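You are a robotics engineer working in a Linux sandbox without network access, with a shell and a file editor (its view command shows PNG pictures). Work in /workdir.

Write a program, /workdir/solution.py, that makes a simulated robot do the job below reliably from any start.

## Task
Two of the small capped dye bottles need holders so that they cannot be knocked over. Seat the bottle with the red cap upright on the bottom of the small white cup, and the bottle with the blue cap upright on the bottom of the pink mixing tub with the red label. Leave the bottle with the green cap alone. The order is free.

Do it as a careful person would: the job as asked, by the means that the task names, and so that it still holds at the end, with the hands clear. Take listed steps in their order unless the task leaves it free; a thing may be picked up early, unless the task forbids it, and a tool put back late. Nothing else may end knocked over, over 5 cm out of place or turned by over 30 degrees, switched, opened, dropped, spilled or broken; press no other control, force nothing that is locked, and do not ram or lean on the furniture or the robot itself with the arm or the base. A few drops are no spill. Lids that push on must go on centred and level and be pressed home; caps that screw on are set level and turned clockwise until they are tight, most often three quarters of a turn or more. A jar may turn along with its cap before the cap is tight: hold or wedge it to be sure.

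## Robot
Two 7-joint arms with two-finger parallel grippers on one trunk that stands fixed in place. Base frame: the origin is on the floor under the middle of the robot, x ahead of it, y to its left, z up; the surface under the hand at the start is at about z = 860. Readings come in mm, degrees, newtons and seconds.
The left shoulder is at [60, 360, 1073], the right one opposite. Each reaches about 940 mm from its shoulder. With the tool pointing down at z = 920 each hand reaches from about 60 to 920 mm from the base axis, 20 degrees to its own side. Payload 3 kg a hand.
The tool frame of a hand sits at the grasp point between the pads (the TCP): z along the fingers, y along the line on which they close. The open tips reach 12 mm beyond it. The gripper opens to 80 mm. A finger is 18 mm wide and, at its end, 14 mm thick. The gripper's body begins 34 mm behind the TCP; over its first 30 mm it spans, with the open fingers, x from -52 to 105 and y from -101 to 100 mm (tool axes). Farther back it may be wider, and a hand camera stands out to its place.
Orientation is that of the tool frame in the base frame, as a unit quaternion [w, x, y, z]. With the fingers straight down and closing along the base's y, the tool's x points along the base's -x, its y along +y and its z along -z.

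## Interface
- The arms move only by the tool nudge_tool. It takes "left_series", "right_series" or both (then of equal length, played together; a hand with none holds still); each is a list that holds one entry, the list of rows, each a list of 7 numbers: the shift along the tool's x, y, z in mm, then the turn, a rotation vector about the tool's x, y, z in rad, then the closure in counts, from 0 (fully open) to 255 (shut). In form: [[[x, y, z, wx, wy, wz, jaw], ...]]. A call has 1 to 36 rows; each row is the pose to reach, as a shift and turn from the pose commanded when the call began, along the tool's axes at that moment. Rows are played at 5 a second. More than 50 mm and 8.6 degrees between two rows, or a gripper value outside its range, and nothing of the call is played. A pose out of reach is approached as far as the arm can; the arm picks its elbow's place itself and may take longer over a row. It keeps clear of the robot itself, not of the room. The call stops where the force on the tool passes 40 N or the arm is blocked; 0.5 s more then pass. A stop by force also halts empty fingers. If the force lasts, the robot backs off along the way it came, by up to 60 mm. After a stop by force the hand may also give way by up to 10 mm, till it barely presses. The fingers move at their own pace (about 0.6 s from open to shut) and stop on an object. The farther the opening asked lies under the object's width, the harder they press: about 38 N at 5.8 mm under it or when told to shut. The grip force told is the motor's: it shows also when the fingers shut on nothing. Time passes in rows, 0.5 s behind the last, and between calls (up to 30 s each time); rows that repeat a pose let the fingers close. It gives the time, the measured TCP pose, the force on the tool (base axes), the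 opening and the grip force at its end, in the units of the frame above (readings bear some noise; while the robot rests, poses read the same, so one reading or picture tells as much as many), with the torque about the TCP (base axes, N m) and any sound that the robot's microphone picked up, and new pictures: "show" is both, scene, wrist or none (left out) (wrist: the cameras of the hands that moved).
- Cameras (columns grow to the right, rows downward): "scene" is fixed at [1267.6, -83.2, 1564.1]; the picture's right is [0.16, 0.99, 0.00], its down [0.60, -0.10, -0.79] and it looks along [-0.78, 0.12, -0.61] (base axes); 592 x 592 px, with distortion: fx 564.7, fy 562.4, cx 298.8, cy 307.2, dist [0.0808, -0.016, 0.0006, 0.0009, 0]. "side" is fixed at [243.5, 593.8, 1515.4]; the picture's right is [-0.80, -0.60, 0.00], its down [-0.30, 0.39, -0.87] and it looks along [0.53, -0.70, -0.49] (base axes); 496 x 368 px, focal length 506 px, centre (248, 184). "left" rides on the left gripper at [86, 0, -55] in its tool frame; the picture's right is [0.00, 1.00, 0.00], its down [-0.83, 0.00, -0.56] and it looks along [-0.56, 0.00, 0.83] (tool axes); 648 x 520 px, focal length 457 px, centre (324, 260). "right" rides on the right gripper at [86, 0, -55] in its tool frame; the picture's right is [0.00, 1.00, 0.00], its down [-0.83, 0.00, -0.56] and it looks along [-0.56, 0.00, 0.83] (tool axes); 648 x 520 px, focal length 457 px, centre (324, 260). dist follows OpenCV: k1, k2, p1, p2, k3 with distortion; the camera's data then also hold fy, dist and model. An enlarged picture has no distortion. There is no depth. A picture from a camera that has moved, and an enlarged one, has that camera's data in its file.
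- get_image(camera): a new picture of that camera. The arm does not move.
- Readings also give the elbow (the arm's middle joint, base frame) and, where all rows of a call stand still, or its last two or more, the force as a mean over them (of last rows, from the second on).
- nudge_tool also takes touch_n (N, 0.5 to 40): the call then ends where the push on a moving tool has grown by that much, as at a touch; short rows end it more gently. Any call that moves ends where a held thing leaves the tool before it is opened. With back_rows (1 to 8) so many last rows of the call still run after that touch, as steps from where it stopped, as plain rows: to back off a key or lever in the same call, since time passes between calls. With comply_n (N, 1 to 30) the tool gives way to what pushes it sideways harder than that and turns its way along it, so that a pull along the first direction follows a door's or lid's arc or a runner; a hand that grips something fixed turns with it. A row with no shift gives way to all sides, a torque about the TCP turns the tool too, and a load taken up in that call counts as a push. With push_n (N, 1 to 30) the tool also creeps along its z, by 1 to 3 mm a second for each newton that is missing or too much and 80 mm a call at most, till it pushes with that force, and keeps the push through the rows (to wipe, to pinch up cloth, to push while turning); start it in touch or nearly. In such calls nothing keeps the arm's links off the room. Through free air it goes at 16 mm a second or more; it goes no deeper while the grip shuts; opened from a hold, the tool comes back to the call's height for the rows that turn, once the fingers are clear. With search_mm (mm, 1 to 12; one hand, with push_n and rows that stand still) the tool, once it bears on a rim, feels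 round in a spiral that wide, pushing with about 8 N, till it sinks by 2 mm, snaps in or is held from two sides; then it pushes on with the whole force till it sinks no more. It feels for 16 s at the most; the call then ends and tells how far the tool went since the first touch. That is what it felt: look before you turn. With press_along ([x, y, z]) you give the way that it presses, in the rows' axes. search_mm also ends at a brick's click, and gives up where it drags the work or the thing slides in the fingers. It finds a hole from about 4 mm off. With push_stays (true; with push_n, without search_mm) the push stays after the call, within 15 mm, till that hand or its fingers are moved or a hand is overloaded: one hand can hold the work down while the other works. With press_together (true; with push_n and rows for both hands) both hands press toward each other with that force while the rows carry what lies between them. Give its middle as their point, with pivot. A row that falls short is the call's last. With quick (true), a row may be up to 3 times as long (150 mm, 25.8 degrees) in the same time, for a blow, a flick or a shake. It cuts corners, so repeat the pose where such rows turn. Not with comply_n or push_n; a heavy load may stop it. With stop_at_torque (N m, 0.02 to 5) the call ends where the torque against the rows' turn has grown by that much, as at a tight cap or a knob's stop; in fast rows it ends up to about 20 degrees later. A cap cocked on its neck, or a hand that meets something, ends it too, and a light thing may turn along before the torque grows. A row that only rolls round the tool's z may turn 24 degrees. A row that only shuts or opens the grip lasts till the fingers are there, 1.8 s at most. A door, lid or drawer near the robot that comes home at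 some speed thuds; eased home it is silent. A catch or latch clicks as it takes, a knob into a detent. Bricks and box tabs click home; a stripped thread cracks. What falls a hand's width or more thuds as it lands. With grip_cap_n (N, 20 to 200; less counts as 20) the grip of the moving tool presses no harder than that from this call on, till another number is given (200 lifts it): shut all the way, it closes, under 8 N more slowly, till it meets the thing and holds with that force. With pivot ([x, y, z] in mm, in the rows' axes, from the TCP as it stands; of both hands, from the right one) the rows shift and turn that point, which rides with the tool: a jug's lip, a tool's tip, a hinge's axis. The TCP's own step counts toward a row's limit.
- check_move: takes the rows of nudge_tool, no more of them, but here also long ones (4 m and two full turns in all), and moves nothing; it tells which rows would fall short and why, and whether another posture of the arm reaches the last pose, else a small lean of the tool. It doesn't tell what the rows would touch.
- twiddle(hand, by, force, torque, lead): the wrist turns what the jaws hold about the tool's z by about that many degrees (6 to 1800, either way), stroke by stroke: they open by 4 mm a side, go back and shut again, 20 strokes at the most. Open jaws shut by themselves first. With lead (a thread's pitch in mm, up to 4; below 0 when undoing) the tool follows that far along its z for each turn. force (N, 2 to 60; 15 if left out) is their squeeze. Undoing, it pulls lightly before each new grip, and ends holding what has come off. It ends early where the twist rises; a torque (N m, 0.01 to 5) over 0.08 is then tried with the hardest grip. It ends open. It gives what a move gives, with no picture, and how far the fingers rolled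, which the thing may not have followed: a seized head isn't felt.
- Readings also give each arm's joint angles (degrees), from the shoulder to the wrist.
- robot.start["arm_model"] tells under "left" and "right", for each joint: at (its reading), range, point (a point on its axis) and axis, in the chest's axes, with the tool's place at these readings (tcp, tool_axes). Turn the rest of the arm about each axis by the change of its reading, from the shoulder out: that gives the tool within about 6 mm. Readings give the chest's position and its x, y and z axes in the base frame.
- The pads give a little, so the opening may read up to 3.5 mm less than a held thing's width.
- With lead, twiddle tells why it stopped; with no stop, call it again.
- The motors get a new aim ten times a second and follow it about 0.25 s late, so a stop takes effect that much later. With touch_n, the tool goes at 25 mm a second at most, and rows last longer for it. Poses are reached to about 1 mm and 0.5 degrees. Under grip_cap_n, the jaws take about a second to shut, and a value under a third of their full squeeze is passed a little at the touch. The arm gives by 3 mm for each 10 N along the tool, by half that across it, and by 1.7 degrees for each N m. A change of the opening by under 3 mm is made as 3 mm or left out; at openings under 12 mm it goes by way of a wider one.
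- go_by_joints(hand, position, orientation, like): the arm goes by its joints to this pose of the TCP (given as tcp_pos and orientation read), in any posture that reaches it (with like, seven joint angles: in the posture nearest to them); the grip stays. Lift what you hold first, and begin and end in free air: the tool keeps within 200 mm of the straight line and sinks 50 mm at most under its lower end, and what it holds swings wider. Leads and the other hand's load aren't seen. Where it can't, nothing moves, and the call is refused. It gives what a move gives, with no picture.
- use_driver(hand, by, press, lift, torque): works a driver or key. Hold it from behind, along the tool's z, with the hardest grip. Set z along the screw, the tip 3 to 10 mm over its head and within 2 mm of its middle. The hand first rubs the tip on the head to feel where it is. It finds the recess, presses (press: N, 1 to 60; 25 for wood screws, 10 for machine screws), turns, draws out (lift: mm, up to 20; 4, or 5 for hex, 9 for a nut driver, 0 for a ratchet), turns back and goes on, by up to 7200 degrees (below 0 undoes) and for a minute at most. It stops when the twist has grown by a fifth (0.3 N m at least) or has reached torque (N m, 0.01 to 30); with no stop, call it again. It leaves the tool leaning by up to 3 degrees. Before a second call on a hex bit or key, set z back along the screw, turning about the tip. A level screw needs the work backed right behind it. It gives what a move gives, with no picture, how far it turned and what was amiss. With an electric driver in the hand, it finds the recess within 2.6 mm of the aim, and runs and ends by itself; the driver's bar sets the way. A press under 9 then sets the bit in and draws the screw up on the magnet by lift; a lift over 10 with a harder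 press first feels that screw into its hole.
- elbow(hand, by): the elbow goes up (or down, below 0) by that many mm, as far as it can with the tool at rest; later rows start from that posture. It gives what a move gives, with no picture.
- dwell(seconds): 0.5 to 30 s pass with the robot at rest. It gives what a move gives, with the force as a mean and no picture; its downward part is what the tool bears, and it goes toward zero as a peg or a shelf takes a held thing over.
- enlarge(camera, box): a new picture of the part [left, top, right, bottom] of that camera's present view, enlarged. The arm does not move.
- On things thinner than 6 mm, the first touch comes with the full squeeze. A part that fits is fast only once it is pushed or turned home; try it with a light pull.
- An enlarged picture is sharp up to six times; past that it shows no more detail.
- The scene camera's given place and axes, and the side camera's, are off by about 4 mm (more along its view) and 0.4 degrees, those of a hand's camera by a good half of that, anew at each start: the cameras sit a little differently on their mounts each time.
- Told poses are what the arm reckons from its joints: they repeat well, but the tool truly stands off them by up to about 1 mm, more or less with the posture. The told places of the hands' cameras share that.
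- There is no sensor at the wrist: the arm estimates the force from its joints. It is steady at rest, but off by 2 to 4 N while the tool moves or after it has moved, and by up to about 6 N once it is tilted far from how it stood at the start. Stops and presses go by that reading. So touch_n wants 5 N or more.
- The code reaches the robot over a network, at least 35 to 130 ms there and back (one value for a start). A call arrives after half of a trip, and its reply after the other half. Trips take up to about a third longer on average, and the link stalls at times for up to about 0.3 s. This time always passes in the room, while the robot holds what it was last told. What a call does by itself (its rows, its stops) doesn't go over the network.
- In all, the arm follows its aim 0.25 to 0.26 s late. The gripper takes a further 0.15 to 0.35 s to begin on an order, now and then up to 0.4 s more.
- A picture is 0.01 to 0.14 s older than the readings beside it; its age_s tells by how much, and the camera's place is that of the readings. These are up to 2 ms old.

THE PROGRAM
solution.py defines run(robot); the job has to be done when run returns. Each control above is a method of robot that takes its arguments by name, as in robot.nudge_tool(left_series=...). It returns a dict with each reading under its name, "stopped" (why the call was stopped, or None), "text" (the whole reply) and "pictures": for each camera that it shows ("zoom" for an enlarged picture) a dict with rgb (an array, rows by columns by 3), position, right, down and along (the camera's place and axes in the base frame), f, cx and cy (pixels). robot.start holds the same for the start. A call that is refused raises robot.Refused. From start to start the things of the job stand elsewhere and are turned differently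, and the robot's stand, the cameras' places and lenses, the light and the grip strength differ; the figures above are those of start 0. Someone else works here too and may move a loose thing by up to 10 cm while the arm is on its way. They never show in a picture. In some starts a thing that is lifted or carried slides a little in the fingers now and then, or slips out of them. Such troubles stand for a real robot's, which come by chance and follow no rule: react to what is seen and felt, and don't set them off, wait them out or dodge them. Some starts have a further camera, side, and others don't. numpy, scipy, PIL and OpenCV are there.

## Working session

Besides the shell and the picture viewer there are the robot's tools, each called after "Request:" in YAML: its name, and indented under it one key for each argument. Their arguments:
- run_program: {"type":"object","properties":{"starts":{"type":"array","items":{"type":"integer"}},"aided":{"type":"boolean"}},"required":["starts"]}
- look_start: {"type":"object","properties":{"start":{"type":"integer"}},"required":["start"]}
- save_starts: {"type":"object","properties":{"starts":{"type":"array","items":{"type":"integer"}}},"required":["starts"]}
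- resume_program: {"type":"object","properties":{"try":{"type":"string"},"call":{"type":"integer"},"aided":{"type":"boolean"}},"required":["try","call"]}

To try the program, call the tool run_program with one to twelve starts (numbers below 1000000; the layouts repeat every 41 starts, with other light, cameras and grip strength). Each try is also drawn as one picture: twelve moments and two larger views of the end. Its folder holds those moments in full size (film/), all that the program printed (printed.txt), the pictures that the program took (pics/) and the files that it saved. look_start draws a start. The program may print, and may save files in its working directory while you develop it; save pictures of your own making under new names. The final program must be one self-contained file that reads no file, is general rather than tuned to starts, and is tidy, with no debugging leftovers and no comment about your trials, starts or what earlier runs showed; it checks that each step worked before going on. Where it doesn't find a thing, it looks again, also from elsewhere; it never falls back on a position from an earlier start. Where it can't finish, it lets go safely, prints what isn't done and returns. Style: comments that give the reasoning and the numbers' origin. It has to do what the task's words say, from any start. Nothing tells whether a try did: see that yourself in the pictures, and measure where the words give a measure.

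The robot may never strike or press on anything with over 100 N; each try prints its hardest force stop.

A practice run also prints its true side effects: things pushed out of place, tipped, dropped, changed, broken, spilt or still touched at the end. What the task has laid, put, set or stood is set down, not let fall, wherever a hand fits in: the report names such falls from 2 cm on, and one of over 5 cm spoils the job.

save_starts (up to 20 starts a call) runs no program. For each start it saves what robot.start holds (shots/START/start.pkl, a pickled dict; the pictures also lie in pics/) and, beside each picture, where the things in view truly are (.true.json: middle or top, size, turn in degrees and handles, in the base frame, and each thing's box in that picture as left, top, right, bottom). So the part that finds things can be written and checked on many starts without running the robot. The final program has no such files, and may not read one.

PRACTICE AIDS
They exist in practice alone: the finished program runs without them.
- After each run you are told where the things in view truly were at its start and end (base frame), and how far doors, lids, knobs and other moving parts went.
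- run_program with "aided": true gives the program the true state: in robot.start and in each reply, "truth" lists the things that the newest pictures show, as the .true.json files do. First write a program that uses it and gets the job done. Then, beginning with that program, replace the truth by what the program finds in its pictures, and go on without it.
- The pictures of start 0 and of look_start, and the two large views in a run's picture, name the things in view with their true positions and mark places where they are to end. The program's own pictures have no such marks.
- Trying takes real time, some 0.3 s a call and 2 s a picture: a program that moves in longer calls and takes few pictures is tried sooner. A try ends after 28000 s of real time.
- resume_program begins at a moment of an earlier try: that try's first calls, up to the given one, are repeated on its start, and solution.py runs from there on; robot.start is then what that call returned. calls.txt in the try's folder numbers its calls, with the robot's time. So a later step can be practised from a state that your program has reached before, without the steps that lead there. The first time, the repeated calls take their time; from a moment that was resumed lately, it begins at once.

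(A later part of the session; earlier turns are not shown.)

```bash
cd /workdir && cat src/d_main.py; cat dev_tail.py; cat exp1.py; cat lg.sh
```

```text
# ---------------------------------------------------------------------------------------------
# Doing.
# ---------------------------------------------------------------------------------------------

WORK_AREA = np.array([(450.0, -750.0), (1050.0, 750.0)])    # the bench, as far as the arms reach
SURE = 0.63                     # things score about 0.85 in a hand's picture, look-alikes under 0.6
LIKELY = 0.5                    # enough for a thing that shows where it is expected
EMPTY = 15.0                    # jaws that read less than this hold no bottle
MOVES_PER_BOTTLE = 10


class Setback(Exception):
    """A step didn't work out. A new look and a new plan may mend it."""


class Stuck(Exception):
    """There is nothing left to try for this bottle."""


def own_side(hand, x, y, z, yaw=0.0):
    """A pose with the fingers straight down, mirrored for the right hand."""
    side = np.sign(SHOULDERS[hand][1])
    return np.array([x, side * y, z, side * yaw, 0.0])


class Worker:
    def __init__(self, robot):
        self.robot, self.reading = robot, robot.start
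        self.yaws = dict.fromkeys(SHOULDERS, 0.0)
        self.openings = dict.fromkeys(SHOULDERS, 80.0)
        self.mounts = {hand: mount_offset(robot.start["pictures"][hand], *self.frame(hand),
                                          robot.start[hand + "_width"]) for hand in SHOULDERS}
        self.things = {}            # where the things are believed to be
        self.last_seen = {}         # where to begin looking for one that is missing
        self.fresh = set()          # what a hand's camera showed in the latest look
        self.seated = set()
        self.views = {}
        self.load = self.hold = None    # (hand, bottle) and its hold, while one is held
        self.blocked = []           # poses on the way to which a hand met something
        self.area = None

    # --- Readings and looks ---

    def frame(self, hand):
        w, x, y, z = self.reading[hand + "_orientation"]
        return np.array(self.reading[hand + "_tcp_pos"]), Rotation.from_quat([x, y, z, w]).as_matrix()

    def pose(self, hand):
        """The measured pose. The yaw counts on past a half turn, as the last joint does."""
        tcp, axes = self.frame(hand)
        yaw = heading_of(axes[:, 1]) - 90
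        self.yaws[hand] = yaw + 360 * round((self.yaws[hand] - yaw) / 360)
        return np.array([*tcp, self.yaws[hand], np.degrees(np.arctan2(-axes[2, 0], -axes[2, 2]))])

    def view(self, camera, picture, with_load=False):
        """A hand's view leaves out its fingers and, unless it is asked for, what they hold."""
        if camera not in SHOULDERS:
            return View(picture)
        tcp, axes = self.frame(camera)
        blind = [finger(side, self.reading[camera + "_width"]) * (1.2, 1, 1.15) for side in SIDES]
        if self.load and self.load[0] == camera and not with_load:
            blind.append(held_outline(self.hold) * (1, 1.25, 1.1))
        return View(picture, axes @ self.mounts[camera], [tcp + part @ axes.T for part in blind])

    def look(self):
        """Bring what is known up to date from the latest pictures."""
        if self.load:
            self.measure_hold()
        held = self.load and self.load[1]
        views = {camera: self.view(camera, picture)
                 for camera, picture in self.reading["pictures"].items()}
        self.fresh = set()
        for bottle, holder in JOBS.items():
            for camera, place in self.locate(holder, views):
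                if camera in SHOULDERS and bottle != held:
                    # A bottle that leans on the wall has its cap farther out than an upright
                    # one can. A cap scores about 0.9, an empty holder under 0.45.
                    score, off_axis = cap_in(views[camera], bottle, place)
                    if score > 0.65 and off_axis < HOLDERS[holder].foot_radius - BODY_RADIUS - 2:
                        self.seated.add(bottle)
                        self.last_seen[bottle] = place.foot
                        self.things.pop(bottle, None)
        for bottle in BOTTLES:
            if bottle != held and bottle not in self.seated:
                self.locate(bottle, views)

    def locate(self, name, views):
        """Look for a thing and note its place. Gives (camera, place) for each view that shows it."""
        known = self.things.get(name)
        # A thing may have been moved by 10 cm; the cap of one that fell lies farther off still.
        window = (known.foot[:2] - 180, known.foot[:2] + 180) if known else WORK_AREA
        found = []
        for camera, view in views.items():
            score, place = search(view, name, *window)
            expected = bool(known and place and length(middle(place) - middle(known)) < 20
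                            and place.axis @ known.axis > 0.9)
            if score < (LIKELY if expected else SURE):
                continue
            if name in BOTTLES and any(length((middle(place) - self.things[holder].foot)[:2])
                                       < HOLDERS[holder].foot_radius
                                       for holder in HOLDERS if holder in self.things):
                continue            # it is in a holder, not on the bench
            # The fixed cameras place a thing only to some 15 mm, so they just tell of changes.
            if camera in SHOULDERS or not expected:
                found.append((camera not in SHOULDERS, length(view.eye - place.foot) / score ** 3,
                              camera, place))
        if found:
            fixed, _, _, place = min(found, key=lambda entry: entry[:2])
            self.things[name], self.last_seen[name] = place, middle(place)
            if not fixed:
                self.fresh.add(name)
        return [entry[2:] for entry in found]

    def measure_hold(self):
        """The bottle may have slid or swung in the fingers: fit it in the hand's picture."""
        hand, bottle = self.load
        view = self.view(hand, self.reading["pictures"][hand], with_load=True)
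        self.hold = fit_hold(view, bottle, self.hold, *self.frame(hand))

    def obstacles(self, bottle):
        return {name: place for name, place in self.things.items() if name != bottle}

    # --- Motions ---

    def rows(self, hand, poses):
        """Poses as rows of nudge_tool: shifts and turns from where the hand is now."""
        tcp, axes = self.frame(hand)
        poses = within_reach(hand, poses)
        turns = Rotation.from_matrix(axes.T @ tool_axes(poses)).as_rotvec()
        jaw = np.full(len(poses), round(255 * (1 - self.openings[hand] / 80)))
        return {hand + "_series": [np.column_stack([(poses[:, :3] - tcp) @ axes, turns, jaw]).tolist()]}

    def nudge(self, hand, poses, **options):
        self.reading = self.robot.nudge_tool(**self.rows(hand, poses), **options)
        if self.load and self.reading[self.load[0] + "_width"] < EMPTY:
            self.load = None
            raise Setback("the bottle slipped out of the fingers")

    def move(self, hand, waypoints, speed=180.0, show=None, touch_n=None):
        """Go through the waypoints at that many mm/s and at most 28 degrees/s, easing in and out.
        With touch_n the hand stops at a touch, and the result tells whether it did."""
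        path = np.vstack([self.pose(hand), waypoints])
        steps = np.diff(path, axis=0)
        times = np.cumsum([0, *np.maximum(length(steps[:, :3]) / speed, length(steps[:, 3:]) / 28) + 1e-3])
        calls = int(np.ceil(times[-1] / 6))     # 6 s fit into a call and turn less than half round
        for call in range(calls):
            pace = np.ones(int(np.ceil(5 * times[-1] / calls)) + 2)
            pace[[1, -2]], pace[[0, -1]] = 2 / 3, 1 / 3
            moments = (call + np.cumsum(pace) / pace.sum()) * times[-1] / calls
            poses = np.column_stack([np.interp(moments, times, column) for column in path.T])
            options = {"show": show if call == calls - 1 else None, "touch_n": touch_n}
            self.nudge(hand, poses, **{key: value for key, value in options.items() if value})
            if self.reading["stopped"] and touch_n:
                return True
            # Poses are reached to about 2 mm and 0.5 degrees.
            if length(self.pose(hand) - within_reach(hand, poses[-1])) > 6:
                raise Setback(f"the {hand} hand fell short: {self.reading['stopped'] or 'no reach'}")
        if show:
            self.look()
        return False

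    def set_jaws(self, hand, opening):
        self.openings[hand] = opening
        self.nudge(hand, [self.pose(hand)] * 2)

    def rise(self, hand, speed=80.0, show=None):
        pose = self.pose(hand)
        self.move(hand, at_height(pose, max(pose[2], TRAVEL)), speed, show)

    def travel(self, hand, pose, show=None):
        """Go to a pose by way of the travelling height."""
        start = self.pose(hand)
        way = [at_height(start, max(start[2], TRAVEL)), at_height(pose, max(pose[2], TRAVEL)), pose]
        self.move(hand, way, 110.0 if self.load else 180.0, show)

    def make_room(self, hand):
        """Park the other hand high up at its own side."""
        other = "left" if hand == "right" else "right"
        parked = own_side(other, 420, 500, 1250)
        if length(self.pose(other) - parked) > 20:
            self.travel(other, parked)

    def can_reach(self, move):
        """Ask the robot whether the joints allow the whole move."""
        over_pick, over_put = at_height(move.pick, TRAVEL), at_height(move.put, TRAVEL)
        poses = np.vstack([np.linspace(self.pose(move.hand), over_pick, 8)[1:], move.pick,
                           np.linspace(over_pick, over_put, 8), move.put])
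        return "every row is in reach" in self.robot.check_move(**self.rows(move.hand, poses))["text"]

    # --- Steps of the job ---

    def survey(self, x=520.0, y=280.0, z=1330.0, yaw=0.0):
        """Look at the whole bench from high up, with each hand over its own half."""
        for hand in sorted(SHOULDERS, key=lambda hand: self.pose(hand)[2]):     # the lower one first
            self.openings[hand] = 80.0
            self.travel(hand, own_side(hand, x, y, z, yaw), show="both")

    def find(self, name):
        """Look round the place where a thing was seen last, then over the bench from several sides."""
        def missing():
            return name not in self.things and name not in self.seated

        for turn in (0, 50, -50) if name in self.last_seen else ():
            if missing():
                spot = self.last_seen[name]
                hand = min(SHOULDERS, key=lambda hand: length(SHOULDERS[hand] - spot))
                yaw = heading_of(spot - SHOULDERS[hand]) + turn
                # From this pose the camera has the spot in the middle of its free view.
                self.make_room(hand)
                self.openings[hand] = 80.0
                self.travel(hand, np.array([*(spot - 80 * direction(yaw, 90))[:2], 1150, yaw, 0]), "both")
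        for viewpoint in ((520, 280, 1330, 0), (560, 420, 1250, -50), (560, 200, 1250, 40),
                          (430, 200, 1200, -15)):
            if missing():
                self.survey(*viewpoint)
        return not missing()

    def choose(self, bottle, holder):
        """The best move of the bottle that the arm can make and that hasn't met anything before."""
        for move in plan(self.things[bottle], holder, self.obstacles(bottle), self.area):
            if all(length(pose - met) > 20 for met in self.blocked for pose in (move.pick, move.put)):
                self.make_room(move.hand)
                if self.can_reach(move):
                    return move
        raise Stuck("no hand can get it there")

    def pick(self, bottle, move):
        """Take the bottle. It is looked at from just above and again between the open fingers."""
        hand, pose = move.hand, move.pick
        self.openings[hand] = OPEN
        self.travel(hand, at_height(pose, pose[2] + 65), show="both")
        for slack, lowered in ((15, False), (5, True)):
            if bottle not in self.fresh:
                if not lowered or bottle in self.things:
                    self.things.pop(bottle, None)
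                raise Setback("the bottle isn't where it was")
            found = best_pose(hand, self.things[bottle], move.hold, self.obstacles(bottle), near=pose)
            if not found or length(found[1][:3] - pose[:3]) > slack:
                raise Setback("things have moved")
            if not lowered:
                pose = found[1]
                if self.move(hand, [at_height(pose, pose[2] + 45), pose], 25, "wrist", touch_n=8):
                    self.blocked.append(pose)
                    raise Setback("the hand met something on its way down")
        self.set_jaws(hand, 0.0)
        del self.things[bottle]
        if self.reading[hand + "_width"] < EMPTY:
            raise Setback("the jaws closed on nothing")
        self.load, self.hold = (hand, bottle), move.hold
        self.rise(hand, show="wrist")

    def carry(self, goals):
        """Take the held bottle over the best goal, till a look from there confirms the pose."""
        hand, bottle = self.load
        holder, pose = goals[0][1].holder, None
        for _ in range(5):
            if holder:
                goals = [(0, seat_in(holder, self.things))]
            if pose is not None and (not holder or holder in self.fresh):
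                found = best_put(hand, goals, self.hold, self.things, near=pose)
                if found and length(found[1][:3] - pose[:3]) < 12:
                    return found[1:]
            elif pose is not None and np.allclose(goals[0][1].foot, place.foot):
                # No camera shows the holder now, so step back for a wider view.
                self.travel(hand, pose + (*(-100 * direction(pose[3], 90))[:2], 280, 0, 0), "both")
                goals = [(0, seat_in(holder, self.things))]
            found = best_put(hand, goals, self.hold, self.things)
            if not found:
                break
            _, pose, place = found
            self.travel(hand, at_height(pose, TRAVEL), show="both")
        raise Setback("there is no clear way to put the bottle down")

    def set_down(self, pose, holder=None):
        """Lower the bottle until it touches, let go and draw the hand straight up."""
        hand, bottle = self.load
        self.move(hand, [at_height(pose, max(self.pose(hand)[2] - 15, pose[2] + 12)),
                         at_height(pose, pose[2] + 12)], 60)
        self.move(hand, at_height(pose, max(pose[2] - 6, lowest(pose[4], holder))), 10, touch_n=5)
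        tcp, axes = self.frame(hand)
        self.last_seen[bottle], self.load = tcp + axes @ self.hold.foot, None
        self.set_jaws(hand, OPEN_IN_HOLDER if holder else OPEN)
        self.rise(hand, 60, "wrist")

    def withdraw(self, hand, origin):
        """After a setback: a bottle still in the hand goes back, and the hand rises clear."""
        self.rise(hand)
        if self.load:
            self.travel(hand, at_height(origin, TRAVEL))
            self.set_down(origin)

    def seat(self, bottle, holder):
        """Move the bottle until it is seen upright in its holder."""
        for _ in range(MOVES_PER_BOTTLE):
            for name in (holder, bottle):
                if not self.find(name):
                    raise Stuck(f"no camera shows the {name}" + " bottle" * (name == bottle))
            if bottle in self.seated:
                return
            move = self.choose(bottle, holder)
            try:
                self.pick(bottle, move)
                pose, place = self.carry(move.goals)
                self.set_down(pose, place.holder)
            except Setback as setback:
                print(f"{bottle} bottle: {setback}; looking again")
                self.withdraw(move.hand, move.pick)
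        if bottle not in self.seated:
            raise Stuck("it didn't get there in the moves allowed")


def run(robot):
    worker = Worker(robot)
    worker.survey()
    for name in (*HOLDERS, *BOTTLES):
        worker.find(name)
    feet = np.array([place.foot[:2] for place in worker.things.values()])
    # Free spots are taken amid the things: the bench's edge is before them, clutter behind them.
    centre = feet.mean(0)
    worker.area = ((max(centre[0] - 45, feet[:, 0].min()), feet[:, 1].min() - 60),
                   (min(centre[0] + 45, feet[:, 0].max()), feet[:, 1].max() + 60))
    for _ in range(2):
        undone = {}
        for bottle, holder in JOBS.items():
            try:
                worker.seat(bottle, holder)
            except Stuck as reason:
                undone[bottle] = reason
        worker.seated.clear()
        worker.survey()
        if worker.seated == set(JOBS):
            undone = {}
            break
    for bottle, reason in undone.items():
        print(f"Not done: the {bottle} bottle isn't seated in the {JOBS[bottle]}; {reason}.")
    if not undone:
        print("Both bottles stand upright in their holders.")


# ---- development harness (not part of the solution) ----
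import pickle as _pk, time as _tm, builtins as _bi, traceback as _tb
_NM={'cherry dye bottle':'red','ocean dye bottle':'blue','moss dye bottle':'green','mixing cup':'cup','stained mixing tub':'tub'}
_LOG=open('log.txt','w'); _T={}; _N=[0,0]
def _log(*a): _bi.print(*a,file=_LOG,flush=True)
def print(*a): _bi.print(*a); _log('PRINT',*a)
def _r(x,n=0): return np.round(np.asarray(x,float),n).tolist() if n else np.round(np.asarray(x,float)).astype(int).tolist()
_nudge=Worker.nudge
def nudge(self,hand,poses,**o):
    _N[1]+=1
    try: _nudge(self,hand,poses,**o)
    finally:
        r=self.reading
        for t in r.get('truth',[]):
            if t['name'] in _NM: _T[_NM[t['name']]]=t
        if r.get('pictures') and SAVE:
            _N[0]+=1; _pk.dump({k:v for k,v in r.items() if k!='text'}|{'all':dict(_T),'hold':self.load and tuple(self.hold),'load':self.load,'mounts':self.mounts},open(f'r{_N[0]:03d}.pkl','wb'))
        fn=[f.name for f in _tb.extract_stack() if f.name in('survey','find','pick','carry','set_down','withdraw','make_room','rise','set_jaws')]
        _log(f"{r['time_s']:6.1f} n{_N[1]} r{_N[0] if r.get('pictures') else '-'} {'/'.join(fn)} {hand} {_r(self.pose(hand))} w{r[hand+'_width']} F{r[hand+'_wrist_force'][2]} {(r['stopped'] or '')[:60]}",*[l for l in r['text'].split('\n') if 'sound' in l or 'heard' in l])
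Worker.nudge=nudge
_look=Worker.look
def look(self):
    old=dict(self.things); t=_tm.process_time(); _look(self); o=[]
    for n,p in self.things.items():
        m=middle(p); e=''
        if n in _T: e=f" e{np.linalg.norm(m[:2]-_T[n]['centre'][:2]):.1f}"
        if n not in old or length(middle(old[n])-m)>8: e+=f" NEW{_r(m[:2])}"+('' if stands(p) else f" lying {heading_of(p.axis):.0f}")
        if n in self.fresh or 'NEW' in e: o.append(n+e)
    if self.load:
        a=held_axis(self.hold.angle); o.append(f"HOLD st {(np.array([0,0,4])-self.hold.foot)@a:.1f} x {(self.hold.foot-[0,0,4])@held_axis(self.hold.angle+90):.1f} ang {self.hold.angle:.1f}")
        if self.load[1] in _T:
            tcp,ax=self.frame(self.load[0]); t_=_T[self.load[1]]; o.append(f"err {_r(tcp+ax@(self.hold.foot+42.5*a)-t_['centre'],1)} tilt {np.degrees(np.arccos((ax@a)[2])):.0f}/{t_['tilt']}")
    _log('      look',f'{_tm.process_time()-t:.1f}s',', '.join(o),'seated',sorted(self.seated))
Worker.look=look
_choose=Worker.choose
def choose(self,b,h):
    t=_tm.process_time(); m=_choose(self,b,h); g=m.goals[0][1]
    kind='seat' if g.holder else 'stand' if stands(g) else 'lay'
    _log('MOVE',b,kind,m.hand,f"cost {m.cost:.0f} st {length(m.hold.foot-[0,0,4]):.0f} ang {m.hold.angle}",_r(m.pick),_r(m.put),f'{_tm.process_time()-t:.1f}s')
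    if kind!='seat': _bi.print(b,kind,m.hand,round(length(m.hold.foot-[0,0,4])),m.hold.angle)
    return m
Worker.choose=choose
_can=Worker.can_reach
def can_reach(self,m):
    ok=_can(self,m)
    if not ok: _log('   no reach',m.hand,_r(m.pick),_r(m.put))
    return ok
Worker.can_reach=can_reach
SAVE=True

def knock(w,hand,bottle,heading):
    f=w.things[bottle].foot; d=direction(heading,90); yaw=heading+90
    b=heading_of(f-SHOULDERS[hand]); yaw=b+(yaw-b+90)%180-90
    w.make_room(hand); w.openings[hand]=0.
    w.travel(hand,np.array([*(f-45*d)[:2],940,yaw,0])); w.move(hand,np.array([*(f+15*d)[:2],940,yaw,0]),40); w.rise(hand)
    w.things.pop(bottle); w.robot.dwell(seconds=3); w.find(bottle)
def run(robot):
    w=Worker(robot); w.survey(); hand='left'; b='red'
    mv=next(m for m in moves(w.things[b],[grip_at(72,0)],[(0,Place(np.array([700,380,860.])))],w.obstacles(b)) if m.hand=='left')
    w.make_room(hand); w.pick(b,mv); w.set_down(w.carry(mv.goals)[0]); w.find(b)
    knock(w,hand,b,180)
    for st,skew,lean in((42,0,0),(42,20,0),(42,-40,0),(42,45,30),(25,-30,-35),(72,25,-35),(72,-40,0),(72,20,30),(42,-25,-40),(15,45,0),(42,-55,0)):
        w.things.pop(b,None); w.find(b); p=w.things[b]; H=heading_of(p.axis); yaw=(H+skew+90)%180-90
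        g=p.foot+st*p.axis; pose=np.array([0,0,0,yaw,lean],float); pose[:3]=g-tool_axes(pose)@PADS; pose[2]=max(pose[2],lowest(lean,None))
        w.openings[hand]=78.; w.travel(hand,at_height(pose,930)); w.move(hand,pose,25,'wrist',touch_n=8); t0=_T[b]
        w.set_jaws(hand,0.); wd=w.reading[hand+'_width']; w.move(hand,pose+(0,0,40,0,0),40,'wrist'); t1=_T[b]; w2=w.reading[hand+'_width']
        rel=lambda t:round((t['yaw']+90-yaw+90)%180-90)
        _bi.print(f"st {st} skew {skew} lean {lean}: rel {rel(t0)} -> {rel(t1)} tilt {t1['tilt']} w {wd} {w2} mid {_r((np.array(t1['centre'])-w.frame(hand)[0])@tool_axes(np.array([0,0,0,yaw,0.])))}")
        w.move(hand,pose+(0,0,-2,0,0),20,touch_n=5); w.set_jaws(hand,60.); w.rise(hand); robot.dwell(seconds=2)
#!/bin/bash
# lg.sh run from-pattern [lines]
sed -n "/$2/,\$p" /workdir/runs/$1/log.txt | grep -v "make_room\|set_down/set_jaws" | sed "s/ seated \[.*//; s/stopped in row [0-9]* ([a-z]* hand): /STOP /; s/^      look [0-9.]*s/   ~/" | head -${3:-40}
```

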